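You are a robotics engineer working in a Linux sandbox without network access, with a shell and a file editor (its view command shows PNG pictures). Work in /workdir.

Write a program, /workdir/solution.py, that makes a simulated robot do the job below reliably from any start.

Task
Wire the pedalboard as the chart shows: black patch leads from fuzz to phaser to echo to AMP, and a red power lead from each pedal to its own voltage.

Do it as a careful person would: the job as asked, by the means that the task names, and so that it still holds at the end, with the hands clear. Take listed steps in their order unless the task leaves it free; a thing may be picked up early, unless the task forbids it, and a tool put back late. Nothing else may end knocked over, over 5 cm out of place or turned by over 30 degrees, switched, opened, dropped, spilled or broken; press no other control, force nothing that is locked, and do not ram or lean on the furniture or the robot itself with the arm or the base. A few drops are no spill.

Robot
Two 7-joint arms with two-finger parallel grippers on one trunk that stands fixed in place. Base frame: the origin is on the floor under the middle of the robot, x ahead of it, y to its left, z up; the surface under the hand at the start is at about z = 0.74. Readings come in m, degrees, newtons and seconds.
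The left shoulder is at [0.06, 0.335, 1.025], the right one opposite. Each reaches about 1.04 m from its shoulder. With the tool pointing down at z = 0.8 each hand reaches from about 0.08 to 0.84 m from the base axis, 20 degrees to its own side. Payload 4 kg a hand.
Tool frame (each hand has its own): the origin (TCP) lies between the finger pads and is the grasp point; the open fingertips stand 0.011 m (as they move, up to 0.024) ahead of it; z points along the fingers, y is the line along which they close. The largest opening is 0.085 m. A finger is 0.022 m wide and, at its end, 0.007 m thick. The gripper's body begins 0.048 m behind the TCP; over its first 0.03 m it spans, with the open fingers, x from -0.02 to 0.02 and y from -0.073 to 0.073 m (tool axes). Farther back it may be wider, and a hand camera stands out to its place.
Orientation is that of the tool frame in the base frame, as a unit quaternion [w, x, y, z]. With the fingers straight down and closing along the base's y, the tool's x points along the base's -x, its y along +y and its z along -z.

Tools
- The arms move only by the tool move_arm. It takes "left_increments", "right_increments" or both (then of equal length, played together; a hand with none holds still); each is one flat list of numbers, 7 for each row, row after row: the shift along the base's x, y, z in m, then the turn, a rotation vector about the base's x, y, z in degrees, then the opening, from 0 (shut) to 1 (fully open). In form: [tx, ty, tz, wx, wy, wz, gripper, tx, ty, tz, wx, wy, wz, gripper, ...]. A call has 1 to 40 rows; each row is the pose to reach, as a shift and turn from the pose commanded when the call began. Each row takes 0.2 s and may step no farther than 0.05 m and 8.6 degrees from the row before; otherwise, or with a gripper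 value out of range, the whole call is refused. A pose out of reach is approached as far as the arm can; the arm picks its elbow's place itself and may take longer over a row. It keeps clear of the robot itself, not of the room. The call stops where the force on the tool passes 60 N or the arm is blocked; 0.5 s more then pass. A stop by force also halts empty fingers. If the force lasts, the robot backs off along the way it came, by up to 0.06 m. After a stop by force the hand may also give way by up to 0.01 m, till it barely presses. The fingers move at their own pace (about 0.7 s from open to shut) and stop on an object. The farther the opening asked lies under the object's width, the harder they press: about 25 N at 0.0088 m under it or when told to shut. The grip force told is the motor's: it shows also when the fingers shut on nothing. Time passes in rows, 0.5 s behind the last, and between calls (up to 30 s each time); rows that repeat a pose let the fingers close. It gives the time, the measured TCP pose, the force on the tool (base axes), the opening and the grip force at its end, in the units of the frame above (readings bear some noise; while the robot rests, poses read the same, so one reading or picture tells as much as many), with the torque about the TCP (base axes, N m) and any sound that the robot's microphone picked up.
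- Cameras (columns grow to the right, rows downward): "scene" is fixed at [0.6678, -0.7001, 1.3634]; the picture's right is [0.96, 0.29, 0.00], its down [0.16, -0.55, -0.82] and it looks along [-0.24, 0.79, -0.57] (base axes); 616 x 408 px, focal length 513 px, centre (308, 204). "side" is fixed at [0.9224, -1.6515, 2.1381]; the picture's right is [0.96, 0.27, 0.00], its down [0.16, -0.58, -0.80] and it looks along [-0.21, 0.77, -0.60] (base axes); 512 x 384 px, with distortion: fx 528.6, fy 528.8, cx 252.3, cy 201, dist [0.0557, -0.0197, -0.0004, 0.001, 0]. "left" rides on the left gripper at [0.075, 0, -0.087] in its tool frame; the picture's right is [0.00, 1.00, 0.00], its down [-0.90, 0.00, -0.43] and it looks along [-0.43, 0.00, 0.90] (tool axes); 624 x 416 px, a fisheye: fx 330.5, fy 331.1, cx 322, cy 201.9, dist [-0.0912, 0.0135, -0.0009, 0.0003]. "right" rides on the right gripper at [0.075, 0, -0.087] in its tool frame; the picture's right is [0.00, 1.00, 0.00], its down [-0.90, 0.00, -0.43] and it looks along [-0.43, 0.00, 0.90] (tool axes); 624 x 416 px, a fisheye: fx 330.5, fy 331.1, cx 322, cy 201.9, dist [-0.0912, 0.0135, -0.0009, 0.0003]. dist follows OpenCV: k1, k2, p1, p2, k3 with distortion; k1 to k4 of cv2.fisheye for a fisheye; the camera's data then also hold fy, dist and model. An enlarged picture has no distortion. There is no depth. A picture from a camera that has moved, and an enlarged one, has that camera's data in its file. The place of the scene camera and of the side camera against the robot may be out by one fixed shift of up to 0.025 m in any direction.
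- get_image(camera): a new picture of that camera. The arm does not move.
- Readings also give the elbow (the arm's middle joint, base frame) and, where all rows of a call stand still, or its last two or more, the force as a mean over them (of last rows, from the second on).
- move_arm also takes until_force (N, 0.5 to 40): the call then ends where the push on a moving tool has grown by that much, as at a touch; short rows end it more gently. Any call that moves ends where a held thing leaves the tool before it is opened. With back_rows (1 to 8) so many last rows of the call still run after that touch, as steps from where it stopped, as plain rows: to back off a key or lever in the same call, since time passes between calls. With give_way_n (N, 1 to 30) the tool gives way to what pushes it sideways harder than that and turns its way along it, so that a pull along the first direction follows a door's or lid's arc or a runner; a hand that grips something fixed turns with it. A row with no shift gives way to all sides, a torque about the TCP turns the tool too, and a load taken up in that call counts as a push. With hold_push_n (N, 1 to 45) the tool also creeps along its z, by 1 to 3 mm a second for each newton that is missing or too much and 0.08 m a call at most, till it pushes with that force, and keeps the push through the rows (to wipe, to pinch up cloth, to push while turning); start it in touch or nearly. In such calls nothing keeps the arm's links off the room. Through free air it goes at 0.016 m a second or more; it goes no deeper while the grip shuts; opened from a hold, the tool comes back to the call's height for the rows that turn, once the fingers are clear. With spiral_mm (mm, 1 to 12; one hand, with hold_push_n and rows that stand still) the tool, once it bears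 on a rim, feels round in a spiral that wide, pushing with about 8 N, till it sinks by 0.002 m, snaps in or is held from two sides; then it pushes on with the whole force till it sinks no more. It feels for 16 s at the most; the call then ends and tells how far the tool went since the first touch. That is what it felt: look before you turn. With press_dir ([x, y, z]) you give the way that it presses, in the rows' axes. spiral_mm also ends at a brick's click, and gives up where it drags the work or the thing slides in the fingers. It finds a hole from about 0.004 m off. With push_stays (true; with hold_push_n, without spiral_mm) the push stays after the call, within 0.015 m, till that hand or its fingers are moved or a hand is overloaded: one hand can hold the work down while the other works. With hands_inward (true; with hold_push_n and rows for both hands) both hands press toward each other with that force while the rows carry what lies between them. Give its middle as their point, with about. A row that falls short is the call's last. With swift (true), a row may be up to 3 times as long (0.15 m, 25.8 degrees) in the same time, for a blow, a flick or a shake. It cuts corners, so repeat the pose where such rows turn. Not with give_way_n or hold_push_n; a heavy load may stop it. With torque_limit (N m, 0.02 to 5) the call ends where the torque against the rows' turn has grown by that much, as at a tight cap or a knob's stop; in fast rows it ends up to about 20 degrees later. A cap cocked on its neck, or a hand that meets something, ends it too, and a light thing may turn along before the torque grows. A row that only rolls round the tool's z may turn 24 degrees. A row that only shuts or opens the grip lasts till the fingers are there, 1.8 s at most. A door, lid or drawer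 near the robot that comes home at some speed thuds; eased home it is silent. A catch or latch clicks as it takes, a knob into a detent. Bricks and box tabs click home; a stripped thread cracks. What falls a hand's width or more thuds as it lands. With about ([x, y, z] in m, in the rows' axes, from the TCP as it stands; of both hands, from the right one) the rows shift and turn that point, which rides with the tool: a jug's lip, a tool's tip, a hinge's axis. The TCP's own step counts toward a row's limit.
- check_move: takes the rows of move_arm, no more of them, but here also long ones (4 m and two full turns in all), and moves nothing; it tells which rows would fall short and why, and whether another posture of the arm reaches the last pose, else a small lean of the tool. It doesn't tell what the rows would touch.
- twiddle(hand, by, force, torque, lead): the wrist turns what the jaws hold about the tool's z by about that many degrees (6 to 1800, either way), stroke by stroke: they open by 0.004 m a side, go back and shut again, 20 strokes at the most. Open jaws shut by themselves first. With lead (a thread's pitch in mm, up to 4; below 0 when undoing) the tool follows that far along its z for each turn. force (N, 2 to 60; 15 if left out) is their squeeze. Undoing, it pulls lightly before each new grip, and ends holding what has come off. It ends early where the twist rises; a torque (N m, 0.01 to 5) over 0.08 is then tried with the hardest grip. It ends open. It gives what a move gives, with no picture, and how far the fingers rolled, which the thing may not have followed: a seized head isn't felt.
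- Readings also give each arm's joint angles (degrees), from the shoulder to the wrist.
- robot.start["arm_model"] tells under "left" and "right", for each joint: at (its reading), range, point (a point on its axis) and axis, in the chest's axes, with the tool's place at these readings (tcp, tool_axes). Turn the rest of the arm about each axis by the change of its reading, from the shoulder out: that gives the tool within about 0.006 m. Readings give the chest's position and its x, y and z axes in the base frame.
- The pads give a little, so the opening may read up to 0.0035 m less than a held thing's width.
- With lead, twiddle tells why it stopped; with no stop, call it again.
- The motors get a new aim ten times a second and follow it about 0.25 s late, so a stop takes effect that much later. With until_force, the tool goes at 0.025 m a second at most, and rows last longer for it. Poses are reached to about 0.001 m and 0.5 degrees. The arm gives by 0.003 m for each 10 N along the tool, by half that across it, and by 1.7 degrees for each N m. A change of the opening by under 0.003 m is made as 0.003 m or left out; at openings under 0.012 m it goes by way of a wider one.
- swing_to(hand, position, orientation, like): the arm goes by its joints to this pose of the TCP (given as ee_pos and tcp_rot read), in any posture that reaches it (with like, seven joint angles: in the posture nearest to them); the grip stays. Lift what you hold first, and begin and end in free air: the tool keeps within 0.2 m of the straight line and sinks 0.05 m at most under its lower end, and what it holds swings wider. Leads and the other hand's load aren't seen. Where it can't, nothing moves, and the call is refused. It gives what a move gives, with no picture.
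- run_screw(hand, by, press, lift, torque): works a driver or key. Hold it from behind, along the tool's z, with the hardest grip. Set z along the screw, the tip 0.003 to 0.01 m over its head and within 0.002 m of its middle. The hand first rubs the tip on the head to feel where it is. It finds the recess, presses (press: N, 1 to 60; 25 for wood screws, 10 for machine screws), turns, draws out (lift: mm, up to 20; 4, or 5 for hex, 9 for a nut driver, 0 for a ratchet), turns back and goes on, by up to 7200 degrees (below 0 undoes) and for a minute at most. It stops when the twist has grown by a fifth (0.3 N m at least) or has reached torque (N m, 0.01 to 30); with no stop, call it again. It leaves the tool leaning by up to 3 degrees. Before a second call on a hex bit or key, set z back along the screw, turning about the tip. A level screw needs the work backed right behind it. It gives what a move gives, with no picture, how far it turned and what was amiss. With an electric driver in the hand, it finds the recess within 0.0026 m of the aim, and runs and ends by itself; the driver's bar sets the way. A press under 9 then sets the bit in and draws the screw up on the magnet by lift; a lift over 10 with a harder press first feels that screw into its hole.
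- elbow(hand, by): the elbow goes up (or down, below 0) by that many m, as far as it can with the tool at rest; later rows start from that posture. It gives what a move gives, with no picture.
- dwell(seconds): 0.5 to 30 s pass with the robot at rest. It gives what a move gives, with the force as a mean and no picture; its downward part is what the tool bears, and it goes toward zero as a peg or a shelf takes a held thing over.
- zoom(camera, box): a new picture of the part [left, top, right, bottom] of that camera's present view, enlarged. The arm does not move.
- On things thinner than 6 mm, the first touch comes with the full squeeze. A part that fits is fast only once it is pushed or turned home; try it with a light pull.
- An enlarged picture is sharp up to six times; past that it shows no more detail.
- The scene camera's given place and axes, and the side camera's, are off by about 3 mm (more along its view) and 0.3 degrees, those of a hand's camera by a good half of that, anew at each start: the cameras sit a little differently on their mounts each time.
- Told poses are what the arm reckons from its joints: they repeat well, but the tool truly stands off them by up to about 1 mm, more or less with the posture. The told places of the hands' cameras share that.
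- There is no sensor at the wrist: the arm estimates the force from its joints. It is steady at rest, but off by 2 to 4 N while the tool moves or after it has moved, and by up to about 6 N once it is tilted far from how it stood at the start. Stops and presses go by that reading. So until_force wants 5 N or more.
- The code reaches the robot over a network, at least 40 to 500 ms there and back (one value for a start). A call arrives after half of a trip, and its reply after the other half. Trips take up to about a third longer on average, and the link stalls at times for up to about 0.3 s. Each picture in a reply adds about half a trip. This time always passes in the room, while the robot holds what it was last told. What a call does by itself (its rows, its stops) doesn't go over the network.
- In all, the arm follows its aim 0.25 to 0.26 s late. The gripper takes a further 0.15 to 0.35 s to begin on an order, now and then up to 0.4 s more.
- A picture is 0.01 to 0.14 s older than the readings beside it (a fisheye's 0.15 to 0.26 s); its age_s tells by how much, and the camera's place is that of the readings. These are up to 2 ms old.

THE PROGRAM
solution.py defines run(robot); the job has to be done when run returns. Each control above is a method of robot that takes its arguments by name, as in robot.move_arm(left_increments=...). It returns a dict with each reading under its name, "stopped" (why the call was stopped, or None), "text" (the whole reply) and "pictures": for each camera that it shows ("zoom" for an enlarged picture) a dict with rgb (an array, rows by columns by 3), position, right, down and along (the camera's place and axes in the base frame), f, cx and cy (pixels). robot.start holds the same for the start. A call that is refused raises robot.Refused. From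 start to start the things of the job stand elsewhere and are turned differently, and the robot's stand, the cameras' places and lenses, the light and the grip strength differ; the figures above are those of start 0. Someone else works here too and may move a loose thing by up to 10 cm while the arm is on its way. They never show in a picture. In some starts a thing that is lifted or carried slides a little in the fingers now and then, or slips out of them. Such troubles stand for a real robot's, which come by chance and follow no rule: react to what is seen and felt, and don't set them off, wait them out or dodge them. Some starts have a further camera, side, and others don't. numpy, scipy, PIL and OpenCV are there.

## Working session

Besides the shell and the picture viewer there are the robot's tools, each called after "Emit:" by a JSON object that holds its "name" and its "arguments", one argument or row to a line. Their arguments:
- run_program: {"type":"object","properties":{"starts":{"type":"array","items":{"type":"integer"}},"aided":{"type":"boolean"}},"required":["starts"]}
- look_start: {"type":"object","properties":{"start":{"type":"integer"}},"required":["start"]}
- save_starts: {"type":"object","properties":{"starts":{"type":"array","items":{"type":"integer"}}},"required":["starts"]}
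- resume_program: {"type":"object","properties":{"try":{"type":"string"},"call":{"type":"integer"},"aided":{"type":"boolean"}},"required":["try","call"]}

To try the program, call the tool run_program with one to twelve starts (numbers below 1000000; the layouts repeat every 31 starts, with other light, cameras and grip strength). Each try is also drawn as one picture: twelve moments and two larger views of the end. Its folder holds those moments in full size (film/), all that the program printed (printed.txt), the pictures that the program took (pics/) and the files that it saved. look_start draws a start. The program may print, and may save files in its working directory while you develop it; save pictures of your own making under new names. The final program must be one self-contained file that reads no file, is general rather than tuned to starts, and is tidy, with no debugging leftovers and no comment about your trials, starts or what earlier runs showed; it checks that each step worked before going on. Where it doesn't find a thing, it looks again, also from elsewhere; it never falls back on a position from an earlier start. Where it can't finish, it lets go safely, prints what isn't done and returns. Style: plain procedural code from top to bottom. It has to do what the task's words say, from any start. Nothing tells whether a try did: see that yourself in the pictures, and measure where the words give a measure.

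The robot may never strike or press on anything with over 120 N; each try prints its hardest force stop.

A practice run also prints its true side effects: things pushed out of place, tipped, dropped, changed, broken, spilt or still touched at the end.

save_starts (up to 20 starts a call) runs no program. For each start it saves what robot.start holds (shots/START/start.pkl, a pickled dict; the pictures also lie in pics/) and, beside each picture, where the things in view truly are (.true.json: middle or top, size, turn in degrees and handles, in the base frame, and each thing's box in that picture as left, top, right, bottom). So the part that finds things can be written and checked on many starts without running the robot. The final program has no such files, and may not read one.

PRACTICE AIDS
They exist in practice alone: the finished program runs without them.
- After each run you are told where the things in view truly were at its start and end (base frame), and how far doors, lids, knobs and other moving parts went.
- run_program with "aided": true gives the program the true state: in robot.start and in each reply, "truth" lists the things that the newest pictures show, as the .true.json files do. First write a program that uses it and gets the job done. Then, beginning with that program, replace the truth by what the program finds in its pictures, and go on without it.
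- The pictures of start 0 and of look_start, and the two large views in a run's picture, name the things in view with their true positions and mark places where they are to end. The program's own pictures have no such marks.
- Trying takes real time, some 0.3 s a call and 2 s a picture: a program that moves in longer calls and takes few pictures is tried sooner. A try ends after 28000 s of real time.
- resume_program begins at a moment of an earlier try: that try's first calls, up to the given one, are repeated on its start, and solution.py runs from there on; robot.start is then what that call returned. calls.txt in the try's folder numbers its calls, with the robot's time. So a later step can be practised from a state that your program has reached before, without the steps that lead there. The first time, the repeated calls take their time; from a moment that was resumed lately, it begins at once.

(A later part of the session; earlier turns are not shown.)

```bash
cd /workdir; ls; ls dev src runs; cat dev/build.sh; cat src/a_base.py src/b_board.py
```

```text
__pycache__
dev
pics
runs
shots
solution.py
src
start0
dev:
b0.pkl
build.sh
debug.py
ex1.py
ex2.py
ex3.py
ex4.py
ex5.py
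ex6.py
ex7.py
geo.py
ld.py
mont.py
mot0.py
rough.pkl
t1.py
t2.py
t3.py
t4.py
t5.py
t6.py
t7.py
t8.py
t9.py

runs:
003_start0
004_start0
005_start0
006_start0
007_start0
008_start0
009_start0
010_start0
010_start1
010_start10
010_start14
010_start18
010_start21
010_start24
010_start25
010_start3
010_start4
010_start5
010_start7

src:
a_base.py
b_board.py
c_leads.py
d_plan.py
e_act.py
#!/bin/bash
# build.sh [final]
cd /workdir
if [ "$1" = final ]; then cat src/*.py | grep -v '#D$' > solution.py; else cat src/*.py dev/debug.py > solution.py; fi
python3 -m py_compile solution.py && wc -l solution.py
"""Wire the pedalboard: three black patch leads, then three red power leads."""
import cv2
import numpy as np
from scipy import ndimage, optimize
from scipy.spatial.transform import Rotation

UP = np.array([0.0, 0.0, 1.0])
TABLE = 0.74
JACK_Z = TABLE + 0.046
BOX_Z = (TABLE + 0.030, TABLE + 0.070)

# The board's frame: u runs along the sockets from FUZZ IN, v points out of their face.
PEDALS = (0.034, 0.154, 0.434)
SOCKETS = {
    'FUZZ 9V': 0.034, 'FUZZ OUT': 0.068,
    'PHASER IN': 0.120, 'PHASER 18V': 0.154, 'PHASER OUT': 0.188,
    'SUPPLY 9V': 0.243, 'SUPPLY 12V': 0.277, 'SUPPLY 18V': 0.311, 'AMP': 0.345,
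    'ECHO IN': 0.400, 'ECHO 12V': 0.434, 'ECHO OUT': 0.468,
}
WIRING = {
    'patch': (('FUZZ OUT', 'PHASER IN'), ('PHASER OUT', 'ECHO IN'), ('ECHO OUT', 'AMP')),
    'power': (('FUZZ 9V', 'SUPPLY 9V'), ('PHASER 18V', 'SUPPLY 18V'), ('ECHO 12V', 'SUPPLY 12V')),
}

# A plug is placed by the middle of its 30 mm barrel; its cable begins TAIL behind that.
PLUGS = {'patch': {'radius': 0.0065, 'tip': 0.045, 'cable': 0.0045},
         'power': {'radius': 0.0055, 'tip': 0.0245, 'cable': 0.0032}}
BARREL, TAIL, CABLE = 0.015, 0.025, 0.30

SHOULDER = {'left': np.array([0.06, 0.335, 1.025]), 'right': np.array([0.06, -0.335, 1.025])}
PARKED = {'left': np.array([0.22, 0.62, 1.14]), 'right': np.array([0.30, -0.68, 1.14])}
UPPER_ARM, FOREARM, HAND = 0.421, 0.314, 0.3095
CAMERA = np.array([0.075, 0.0, -0.087])
OPENING, FINGERTIP = 0.085, 0.024
HOVER, CARRY, STAND_OFF = 0.065, 0.024, 0.017

now = {}
lenses = {}


# ---------------------------------------------------------------- geometry

def heading(angle):
    a = np.radians(angle)
    return np.stack([np.cos(a), np.sin(a), np.zeros_like(a)], -1)


def bearing(d):
    return np.degrees(np.arctan2(d[..., 1], d[..., 0]))


def wrap(angle):
    return (angle + 180.0) % 360.0 - 180.0


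def ramp(x, low, high):
    return np.clip((x - low) / (high - low), 0.0, 1.0)


def place(board, u, v, z):
    """Base-frame points for board coordinates; a board is (x, y, yaw)."""
    u, v, z = (np.asarray(a, float)[..., None] for a in (u, v, z))
    return np.array([board[0], board[1], 0.0]) + u * heading(board[2] - 90.0) - v * heading(board[2]) + z * UP


def on_board(board, points):
    d = np.asarray(points) - np.array([board[0], board[1], 0.0])
    return d @ heading(board[2] - 90.0), -d @ heading(board[2])


def attitude(yaw, pitch=0.0, roll=0.0):
    """Tool axes: fingers down, camera behind the heading, fingertips pitched ahead and rolled about it."""
    return Rotation.from_euler('ZXY', [yaw, roll, -pitch], degrees=True).as_matrix() @ np.diag([-1.0, 1.0, -1.0])


def project(picture, points):
    d = np.asarray(points, float) - np.asarray(picture['position'])
    x, y, z = (d @ np.asarray(picture[axis]) for axis in ('right', 'down', 'along'))
    if picture.get('model') == 'fisheye':
        r = np.hypot(x, y) + 1e-12
        t = np.arctan2(r, z)
        scale = t * np.polyval([*picture['dist'][::-1], 1.0], t * t) / r
    else:
        scale = 1.0 / np.maximum(z, 1e-6)
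        if picture.get('dist') is not None:
            k1, k2 = picture['dist'][:2]
            scale = scale * np.polyval([k2, k1, 1.0], np.minimum((x * x + y * y) * scale ** 2, 2.0))
    return np.stack([picture['f'] * x * scale + picture['cx'],
                     picture.get('fy', picture['f']) * y * scale + picture['cy']], -1)


def sample(picture, image, points, outside=0.0):
    """An image's values where a grid of points shows in the picture."""
    pixels = np.float32(np.clip(project(picture, points), -1e4, 1e4))
    return cv2.remap(image, pixels[..., 0], pixels[..., 1], cv2.INTER_LINEAR, borderValue=(outside,) * 4)


# ---------------------------------------------------------------- moving

def note(reply):
    now.update(reply)
    return reply


def tool_pose(hand):
    w, x, y, z = now[hand + '_tcp_rot']
    return np.array(now[hand + '_ee_pos']), Rotation.from_quat([x, y, z, w]).as_matrix()


def tool_angles(hand):
    yaw, roll, pitch = Rotation.from_matrix(tool_pose(hand)[1] @ np.diag([-1.0, 1.0, -1.0])).as_euler('ZXY', degrees=True)
    return np.array([yaw, -pitch, roll])


def reach_margin(hand, position, axes):
    """How far (m) the wrist is inside the arm's working range; negative outside it."""
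    d = position - HAND * axes[:, 2] - SHOULDER[hand]
    span = np.linalg.norm(d)
    margin = min(0.728 - span, span - 0.248)
    if margin < 0:
        return margin
    lift = UP - d * d[2] / span ** 2
    bend = np.arccos((span ** 2 + FOREARM ** 2 - UPPER_ARM ** 2) / (2 * span * FOREARM))
    forearm = np.cos(bend) * d / span - np.sin(bend) * lift / np.linalg.norm(lift)
    return min(margin, 0.004 * (115.0 - np.degrees(np.arccos(np.clip(forearm @ axes[:, 2], -1, 1)))))


def middle_yaw(hand, position):
    return bearing(position - SHOULDER[hand]) + (20.0 if hand == 'right' else -20.0)


def wound_yaw(hand, position, yaw):
    """The yaw, counted so that turning to it keeps the last joint away from its stop."""
    middle = middle_yaw(hand, position)
    return middle + wrap(yaw - middle)


def rows_to(hand, poses, gap):
    position, axes = tool_pose(hand)
    rows = []
    for p, angles in poses:
        turn = Rotation.from_matrix(attitude(*angles) @ axes.T).as_rotvec(degrees=True)
        rows += [*(p - position), *turn, min(gap / OPENING, 1.0)]
    return {hand + '_increments': [float(x) for x in rows]}


def route(hand, stops, step, turn):
    """Poses in small steps from where the hand is through the stops, each a position and three angles."""
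    position, angles = tool_pose(hand)[0], tool_angles(hand)
    angles[0] = wound_yaw(hand, position, angles[0])
    poses = []
    for goal, goal_angles in stops:
        goal_angles = np.array([wound_yaw(hand, goal, goal_angles[0]), *goal_angles[1:]])
        count = int(max(np.linalg.norm(goal - position) / step, np.linalg.norm(goal_angles - angles) / turn)) + 1
        for t in np.arange(1, count + 1) / count:
            poses.append((position + t * (goal - position), angles + t * (goal_angles - angles)))
        position, angles = goal, goal_angles
    return poses


def go(robot, hand, stops, gap, step=0.04, turn=8.0, settle=1, **options):
    """Move through the stops; tell whether the hand arrived."""
    poses = route(hand, stops, step, turn)
    poses += poses[-1:] * settle
    for first in range(0, len(poses), 20):
        part = poses[first:first + 20]
        reply = note(robot.move_arm(**rows_to(hand, part, gap), **options))
        if reply['stopped'] or np.linalg.norm(tool_pose(hand)[0] - part[-1][0]) > 0.006:
            log('go failed', hand, part[-1], tool_pose(hand)[0], now[hand + '_joint angles'], brief(reply))  #D
            return False
    return True


def nudge(robot, hand, shift, gap, rows=1, **options):
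    """Shift the aim from where it was last commanded, as is needed in contact."""
    flat = [float(x) for k in range(1, rows + 1) for x in (*(shift * k / rows), 0, 0, 0, gap / OPENING)]
    return note(robot.move_arm(**{hand + '_increments': flat}, **options))


def can_follow(robot, hand, stops):
    poses = route(hand, stops, 0.12, 35.0)[:40]
    reply = robot.check_move(**rows_to(hand, poses, 0.03))
    if 'fall short' in reply['text']: log('check_move', reply['text'][:400])  #D
    return 'fall short' not in reply['text']


def flip_wrist(robot, hand):
    """Take the wrist's mirrored posture, in which it turns freely both ways from straight ahead."""
    outward = tool_pose(hand)[0] - SHOULDER[hand]
    raised = SHOULDER[hand] + 0.40 * heading(bearing(outward)) + 0.13 * UP
    go(robot, hand, [(raised, (0, 0, 0))], 0.0, settle=0)
    side = np.sign(SHOULDER[hand][1])
    for x, y, swivel in ((0.46, 0.20, -55), (0.50, 0.22, -65), (0.44, 0.14, -45), (0.42, 0.24, -80)):
        pose = dict(hand=hand, position=[x, side * y, 1.15], orientation=[0, 0, 1, 0])
        for postures in (['mirrored'], ['plain', 'mirrored']):
            try:
                for posture in postures:
                    wrist = [-157, -90, -35] if posture == 'mirrored' else [23, 90, 145]
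                    note(robot.swing_to(like=[-20, 25, swivel, 70] + wrist, **pose))
            except robot.Refused:
                log('swing refused', hand, x, postures)  #D
                continue
            if now[hand + '_joint angles'][5] < 0:
                return True
    return False


def mount(hand, picture):
    """A hand camera's place and axes in its tool frame."""
    position, axes = tool_pose(hand)
    found = {axis: np.asarray(picture[axis]) @ axes for axis in ('right', 'down', 'along')}
    return dict(picture, position=(picture['position'] - position) @ axes, fix=np.zeros(3), **found)


def zoom_on(robot, hand, points):
    """An enlarged picture of the part of the hand camera's view that holds the points."""
    position, axes = tool_pose(hand)
    lens = lenses[hand]
    pixels = project(lens, (np.asarray(points) - position) @ axes)
    size = np.array(lens['rgb'].shape[1::-1])
    side = np.clip(np.ptp(pixels, axis=0).max(), 110, size.min())
    corner = np.clip((pixels.min(0) + pixels.max(0) - side) / 2, 0, size - side)
    picture = note(robot.zoom(camera=hand, box=[int(x) for x in (*corner, *(corner + side))]))['pictures']['zoom']
    return keep(dict(picture, position=picture['position'] + axes @ lens['fix']), hand)  #D
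    return dict(picture, position=picture['position'] + axes @ lens['fix'])


def true_camera(robot, hand):
    """Correct the camera's place by where it sees the slit between the shut fingers."""
    position, axes = tool_pose(hand)
    z, y = np.mgrid[-0.03:0.03:0.0001, -0.012:0.012:0.0001]
    grid = position + np.dstack([np.full_like(z, 0.011), y, z]) @ axes.T
    picture = zoom_on(robot, hand, grid[::599, ::239].reshape(-1, 3))
    across = ndimage.gaussian_filter1d(sample(picture, np.float32(picture['rgb']).mean(2), grid)[280:440].mean(0), 4)
    slit = (np.minimum(np.roll(across, 22), np.roll(across, -22)) - across)[70:170]
    if slit.max() > 0.2 * across.max():
        lenses[hand]['fix'][1] -= y[0, 70 + slit.argmax()]
    log('camera', hand, lenses[hand]['fix'], slit.max() / across.max())  #D


# ---------------------------------------------------------------- the board

def pedal_colours(rgb):
    """How red (fuzz), yellow (phaser) and blue (echo) each pixel is."""
    c = cv2.GaussianBlur(np.float32(rgb), (0, 0), 1.0)
    r, g, b = np.moveaxis(c / (c.sum(2, keepdims=True) + 30), 2, 0)
    red = ramp(r - g, 0.15, 0.28) * ramp(g - b, 0.14, 0.08)
    yellow = ramp(g - b, 0.12, 0.22) * ramp(r - g, -0.03, 0.02) * ramp(r - g, 0.24, 0.17)
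    blue = ramp(b - r, 0.12, 0.2) * ramp(g - r, 0.06, 0.12)
    return np.float32(np.dstack([red, yellow, blue]))


def spot_board(pictures):
    """Search the whole workspace for the three pedals in their row; gives the board and a score."""
    cell = 0.008
    y, x = np.mgrid[-0.9:0.9:cell, -0.2:1.4:cell]
    grid = np.dstack([x, y, np.full_like(x, BOX_Z[1])])
    plan = sum(sample(p, pedal_colours(p['rgb']), grid) for p in pictures)
    dy, dx = np.mgrid[-36:37, -36:37] * cell
    best = (0.0, None)
    for yaw in np.arange(-180.0, 180.0, 3.0):
        u, v = on_board((0, 0, yaw), np.dstack([dx, dy, 0 * dx]))
        score = 0
        for k, middle in enumerate(PEDALS):
            far = np.maximum(abs(u + 0.234 - middle), abs(v))
            top, around = far < 0.047, (far > 0.06) & (far < 0.085) & (v < 0.05)
            kernel = np.float32(top / top.sum() - 0.5 * around / around.sum())
            score = score + np.sqrt(np.maximum(cv2.filter2D(plan[..., k], -1, kernel, borderType=cv2.BORDER_CONSTANT), 0))
        at = np.unravel_index(score.argmax(), score.shape)
        if score[at] > best[0]:
            best = (score[at], np.array([*place((x[at], y[at], yaw), -0.234, 0.05, 0)[:2], yaw]))
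    return best[1], best[0]


def outline_match(board, views, reach):
    """How well each pedal's outline follows the edge of its colour, from 0 to 1."""
    scores = np.zeros(3)
    for k, middle in enumerate(PEDALS):
        u, v, z = np.meshgrid([middle - 0.0495, middle + 0.0495], [-0.0995, -0.0005], BOX_Z)
        corners = place(board, u.ravel(), v.ravel(), z.ravel())
        total, count = 0.0, 0.0
        for picture, colours in views:
            hull = cv2.convexHull(np.float32(project(picture, corners)))[:, 0]
            edges = np.roll(hull, -1, 0) - hull
            lengths = np.linalg.norm(edges, axis=1) + 1e-6
            inward = edges[:, ::-1] * [-1, 1] / lengths[:, None] * reach
            along = hull[:, None] + edges[:, None] * np.linspace(0.1, 0.9, 14)[:, None]
            inner, outer = (ndimage.map_coordinates(colours[k], (along + side * inward[:, None]).T[::-1], order=1, cval=np.nan)
                            for side in (1, -1))
            total += np.nansum((inner - outer) * lengths)
            count += np.sum(np.isfinite(inner - outer) * lengths)
        scores[k] = total / max(count, 2000.0)
    return scores


def fit_board(pictures, board):
    """Refine the board's pose on the pedals' outlines; gives it with the worst pedal's match."""
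    colours = [pedal_colours(p['rgb']) for p in pictures]
    for reach, move in ((20.0, 0.02), (7.0, 0.006), (2.5, 0.002)):
        views = [(p, [cv2.GaussianBlur(c[..., k], (0, 0), reach * 0.7) for k in range(3)]) for p, c in zip(pictures, colours)]
        simplex = np.vstack([board, board + np.diag([move, move, 200 * move])])
        board = optimize.minimize(lambda b: -outline_match(b, views, reach).sum(), board, method='Nelder-Mead',
                                  options=dict(initial_simplex=simplex, maxfev=110, xatol=1e-4, fatol=1e-4)).x
    return board, outline_match(board, views, 5.0).min()


def lookout(board, u):
    """A pose of the right hand from which its camera sees the table in front of the board."""
    options = []
    for v in np.arange(0.14, 0.36, 0.03):
        angles = (board[2], np.degrees(np.arctan2(v, 0.44)) - 29.5, 0.0)
        axes = attitude(*angles)
        position = place(board, u, v, TABLE + 0.44) - axes @ CAMERA
        options.append((min(reach_margin('right', position, axes), 0.06) - 0.1 * v, position, angles))
    return max(options, key=lambda option: option[0])[1:]
```

```bash
cd /workdir; cat src/c_leads.py
```

```text
# ---------------------------------------------------------------- the leads

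def lead_marks(rgb):
    """Per pixel of a plan at 1 mm: black cable, red lead, shine of metal, and bare table."""
    c = np.float32(rgb)
    ground = np.float32(cv2.medianBlur(rgb, 41)) + 4
    light, usual = c.max(2), ground.max(2)
    share = c / (c.sum(2, keepdims=True) + 30)
    red = ramp(share[..., 0] - share[..., 1], 0.08, 0.28) * ramp(share[..., 1] - share[..., 2], 0.13, 0.08)
    dip = 1 - light / np.minimum(cv2.morphologyEx(light, cv2.MORPH_CLOSE, np.ones((17, 17))) + 4, 1.1 * usual)
    pale, level = c.min(2), cv2.dilate(ground.min(2), np.ones((31, 31)))
    shine = np.minimum(cv2.morphologyEx(pale, cv2.MORPH_TOPHAT, np.ones((13, 13))), pale - 0.97 * level) / level
    grey = (pale > 0.7 * np.percentile(pale, 75)) & (share[..., 0] - share[..., 2] < 0.1)
    green = share[..., 1] - np.maximum(share[..., 0], share[..., 2]) > 0.04
    return {'patch': ramp(dip, 0.25, 0.65), 'power': red, 'shade': ramp(dip, 0.0, 0.4),
            'shine': ramp(shine, 0.04, 0.22), 'bare': np.float32(grey | green)}


def make_plan(pictures, frame, u_range, v_range):
    """The table seen from above at 1 mm a pixel, from pictures that share one viewpoint."""
    v, u = np.mgrid[v_range[0]:v_range[1]:0.001, u_range[0]:u_range[1]:0.001]
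    grid = place(frame, u, v, TABLE + 0.005)
    plan = {'frame': frame, 'corner': (u_range[0], v_range[0]), 'eye': np.array(pictures[0]['position'])}
    depth = np.zeros(u.shape)
    for picture in pictures:
        pixels = np.float32(project(picture, grid))
        inside = np.minimum(pixels, np.array(picture['rgb'].shape[1::-1]) - 1 - pixels).min(2)
        rgb = cv2.remap(picture['rgb'], pixels[..., 0], pixels[..., 1], cv2.INTER_LINEAR, borderMode=cv2.BORDER_REPLICATE)
        for name, mark in lead_marks(rgb).items():
            plan[name] = np.float32(np.where(inside > depth, mark, plan.get(name, 0.0)))
        depth = np.maximum(depth, inside)
    plan['seen'] = np.float32(depth > 0)
    return plan


def plan_pixels(plan, points):
    """Where points show on the plan: along the line of sight down to its level."""
    eye = plan['eye']
    flat = eye + (points - eye) * (eye[2] - TABLE - 0.005) / (eye[2] - points[..., 2:])
    u, v = on_board(plan['frame'], flat)
    return np.array([v - plan['corner'][1], u - plan['corner'][0]]) * 1000


def read(plan, name, points):
    return ndimage.map_coordinates(plan[name], plan_pixels(plan, np.asarray(points)), order=1)


def plug_score(plan, kind, centres, yaws):
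    """How much the plan looks like a plug with its barrel at each centre, pointing along each yaw."""
    ahead, aside = heading(yaws)[:, None, None], heading(yaws + 90.0)[:, None, None]

    def patch(name, along, across):
        along, across = np.array(along)[:, None, None] / 1000, np.array(across)[:, None] / 1000
        return read(plan, name, centres[:, None, None] + along * ahead + across * aside)

    def mean(name, along, across):
        return patch(name, along, across).mean((1, 2))

    barrel = (-12, -7, -2, 3, 8, 12)
    if kind == 'power':
        body = mean('power', barrel, (-4, 0, 4))
        tail = mean('power', (-20, -25, -30), (0,))
        clear = 1 - mean('power', (18, 21), (-4, 0, 4))
        waist = 1 - mean('power', (-26, -30), (-5, 5))
        flanks = 1 - mean('power', barrel, (-7.5, 7.5))
        return body ** 1.5 * np.sqrt(tail * clear * waist * flanks) * (0.8 + 0.2 * mean('shine', (18, 21), (0,)))
    boot = mean('patch', (-17.5, -19.5), (-2, 0, 2)) * mean('patch', (-22, -26, -30), (0,))
    body = patch('shine', barrel, (-3, 0, 3)).max(2).mean(1) * (1 - mean('patch', (-13, -10), (-2, 0, 2)))
    pin = patch('shine', (19, 25, 31, 37, 42), (-1, 1)).max(2).mean(1)
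    rims = mean('shade', barrel, (-7, 7)) + mean('shade', (20, 28, 36, 42), (-4, 4))
    return np.sqrt(boot * body * (0.2 + 0.8 * pin)) * (0.6 + 0.3 * rims)


def polish_plug(plan, kind, centre, yaw):
    for move in (0.0016, 0.0016, 0.0008, 0.0004):
        dx, dy, turn = (g.ravel() for g in np.mgrid[-2:3, -2:3, -2:3])
        centres, yaws = centre + np.c_[dx, dy, 0 * dx] * move, yaw + turn * move * 2000
        scores = plug_score(plan, kind, centres, yaws)
        centre, yaw = centres[scores.argmax()], yaws[scores.argmax()]
    return {'kind': kind, 'centre': centre, 'yaw': wrap(yaw), 'score': scores.max()}


def find_plugs(plan, kind, board):
    """The plugs of a kind that lie on the table, likeliest first."""
    thick = cv2.blur(plan[kind], (5, 5)) > (0.75 if kind == 'power' else 0.6)
    v, u = np.array(np.nonzero(thick[::2, ::2])) * 0.002 + np.array(plan['corner'])[::-1, None]
    seeds = place(plan['frame'], u, v, TABLE + PLUGS[kind]['radius'])
    yaws = np.tile(np.arange(0.0, 360.0, 10.0), len(seeds))
    centres = np.repeat(seeds, 36, 0) + (0.019 if kind == 'patch' else 0.0) * heading(yaws)
    u, v = on_board(board, centres)
    scores = plug_score(plan, kind, centres, yaws) * ((v > 0.014) | (abs(u - 0.234) > 0.28))
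    plugs = []
    for _ in range(14):
        if scores.max(initial=0) < 0.25:
            break
        best = scores.argmax()
        plug = polish_plug(plan, kind, centres[best], yaws[best])
        scores[np.linalg.norm(centres - centres[best], axis=1) < 0.009] = 0
        offsets = [(plug['centre'] - p['centre']) @ attitude(p['yaw']) for p in plugs]
        if not any(abs(d[0]) < 0.03 and abs(d[1]) < 0.008 for d in offsets):
            plugs.append(plug)
    return sorted(plugs, key=lambda p: -p['score'])


def table_outline(plan):
    """The table top as a convex outline: corners, and the inward normals of the edges from them."""
    labels = ndimage.label(ndimage.binary_opening(plan['bare'] > 0.5, iterations=2))[0]
    v, u = np.mgrid[0.03:0.12:0.005, 0.05:0.45:0.005]
    row, column = np.int32(plan_pixels(plan, place(plan['frame'], u, v, TABLE)))
    top = np.isin(labels, labels[row, column]) & (labels > 0)
    hull = cv2.approxPolyDP(cv2.convexHull(cv2.findNonZero(np.uint8(top))), 2.0, True)[:, 0] / 1000 + plan['corner']
    corners = place(plan['frame'], hull[:, 0], hull[:, 1], 0.0)
    normals = heading(bearing(np.roll(corners, -1, 0) - corners) + 90.0)
    return corners, normals * np.sign(np.sum((corners.mean(0) - corners) * normals, 1))[:, None]


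def within(table, points):
    """How far points lie inside the table's edge."""
    corners, normals = table
    return (np.asarray(points) @ normals.T - np.sum(corners * normals, 1)).min(-1)


def seated_plug(board, kind, socket):
    return {'kind': kind, 'centre': place(board, SOCKETS[socket], BARREL + 0.001, JACK_Z), 'yaw': board[2], 'socket': socket}


def cable_heights(first, second, lengths):
    """A cable lies on the table but for the stretch that hangs down from a seated plug."""
    lift = np.zeros_like(lengths)
    for plug, distance in ((first, lengths), (second, CABLE - lengths)):
        if plug and 'socket' in plug:
            t = ramp(distance, 0.0, 0.14)
            lift = np.maximum(lift, 1 - t * t * (3 - 2 * t))
    return TABLE + 0.003 + lift * (JACK_Z - TABLE - 0.003)


def trace(plan, table, plug, ends):
    """Follow a plug's cable. Gives a cost and a path to each of the ends; an end of None stands for any place."""
    step, turns = 0.005, np.array([0.0, -6, 6, -13, 13, -22, 22, -34, 34])
    lengths = np.arange(1, 73) * step
    heights = cable_heights(plug, ends[0], lengths)
    points, yaws, costs = (plug['centre'] - TAIL * heading(plug['yaw']))[None], np.array([plug['yaw'] + 180.0]), np.zeros(1)
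    history, best = [(points, None)], [(np.inf, 0, 0)] * len(ends)
    for k, (length, height) in enumerate(zip(lengths, heights), 1):
        parents = np.repeat(np.arange(len(points)), len(turns))
        turn = np.tile(turns, len(points))
        yaws, start = yaws[parents] + turn, points[parents]
        points = start + step * heading(yaws)
        points[:, 2] = height
        seen = (read(plan, plug['kind'], points) + read(plan, plug['kind'], (start + points) / 2)) / 2
        seen = np.where(within(table, points) < 0.004, np.maximum(seen, 0.6), seen)
        costs = costs[parents] + 1.0 - seen + 0.5 * (turn / 25) ** 2
        order = np.argsort(costs)[:9000]
        cells = np.int64(np.round(np.c_[points[order, :2] / 0.002, yaws[order] % 360 / 10])) @ [1 << 24, 1 << 8, 1]
        keep = order[np.sort(np.unique(cells, return_index=True)[1])[:2000]]
        points, yaws, costs = points[keep], yaws[keep], costs[keep]
        history.append((points, parents[keep]))
        for i, end in enumerate(ends if abs(length - CABLE) < 0.06 else ()):
            total = costs + ((length - CABLE) / 0.014) ** 2
            if end:
                along, across, _ = ((points - end['centre']) @ attitude(end['yaw'])).T
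                miss = np.hypot(np.maximum(abs(along - TAIL) - 0.003, 0), across)
                total = total + (miss / 0.003) ** 2 + (wrap(yaws - end['yaw']) / 30) ** 2
            best[i] = min(best[i], (total.min(), k, total.argmin()))
    found = []
    for cost, k, index in best:
        path = []
        for points, parents in history[k::-1]:
            path.append(points[index])
            index = 0 if parents is None else parents[index]
        found.append((min(cost, 45.0), np.array(path[::-1])))
    return found


def overlap(first, second):
    if first['path'] is None or second['path'] is None:
        return 0.0
    gaps = np.linalg.norm(first['path'][:, None, :2] - second['path'][:, :2], axis=2).min(1)
    return 0.3 * ramp(gaps, 0.004, 0.0025).sum()


def pair_doubt(first, second, earlier):
    """Plugs more likely share a lead if they did so in these places before, or else lie side by side."""
    ends = np.array([first['centre'], second['centre']])
    doubt = 2.0 * ramp(abs(np.linalg.norm(ends[0] - ends[1]) - 0.035), 0.003, 0.015)
    doubt += 2.0 * ramp(abs(wrap(first['yaw'] - second['yaw'])), 8.0, 30.0)
    for before in earlier:
        for order in (before, before[::-1]):
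            doubt = min(doubt, 4.0 * ramp(np.linalg.norm(ends - order, axis=1), 0.004, 0.03).sum() - 3.0)
    return doubt


def find_leads(plan, table, board, kind, seated, earlier):
    """Sort the plugs and cables of a kind into three leads. seated lists the sockets filled so far, lead by lead.

    A lead has two ends (None where one can't be seen) and the path of its cable. Also gives by how much
    the next best reading, with another mate for a half-connected lead, is worse."""
    known = [[seated_plug(board, kind, socket) for socket in sockets] for sockets in seated if sockets]
    loose = 6 - sum(map(len, known))
    plugs = [p for p in find_plugs(plan, kind, board) if p['score'] > 0.4 and within(table, p['centre']) > -0.015][:loose + 2]
    weak = [15 * max(0.0, 0.8 - p['score']) for p in plugs] + [9.0]
    groups = []
    for ends in known:
        mates = ends[1:] or plugs + [None]
        groups.append([{'ends': [ends[0], mate], 'path': path, 'uses': {i} if mate and not ends[1:] else set(),
                        'cost': cost + (0 if ends[1:] else weak[i])}
                       for i, (mate, (cost, path)) in enumerate(zip(mates, trace(plan, table, ends[0], mates)))])
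    if len(known) < 3:
        traces = [trace(plan, table, plug, plugs + [None]) for plug in plugs]
        fresh = [{'ends': [None, None], 'path': None, 'uses': set(), 'cost': 45.0}]
        for i, plug in enumerate(plugs):
            fresh.append({'ends': [plug, None], 'path': traces[i][-1][1], 'uses': {i}, 'cost': traces[i][-1][0] + weak[i] + weak[-1]})
            for j in range(i):
                a, b = (i, j) if traces[i][j][0] < traces[j][i][0] else (j, i)
                cost = traces[a][b][0] + weak[i] + weak[j] + pair_doubt(plugs[i], plugs[j], earlier)
                fresh.append({'ends': [plugs[a], plugs[b]], 'path': traces[a][b][1], 'uses': {i, j}, 'cost': cost})
        groups += [fresh[:1] + sorted(fresh[1:], key=lambda lead: lead['cost'])[:18]] * (3 - len(known))
    readings = [(0.0, [])]
    for group in groups:
        readings = [(cost + lead['cost'] + sum(overlap(lead, other) for other in leads), leads + [lead])
                    for cost, leads in readings for lead in group if not any(lead['uses'] & other['uses'] for other in leads)]
        readings = sorted(readings, key=lambda reading: reading[0])[:150]
    cost, leads = readings[0]
    rivals = [c for c, others in readings if any(a['uses'] != b['uses'] for a, b in zip(leads[:len(known)], others))]
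    return leads, min(rivals, default=cost + 50.0) - cost
```

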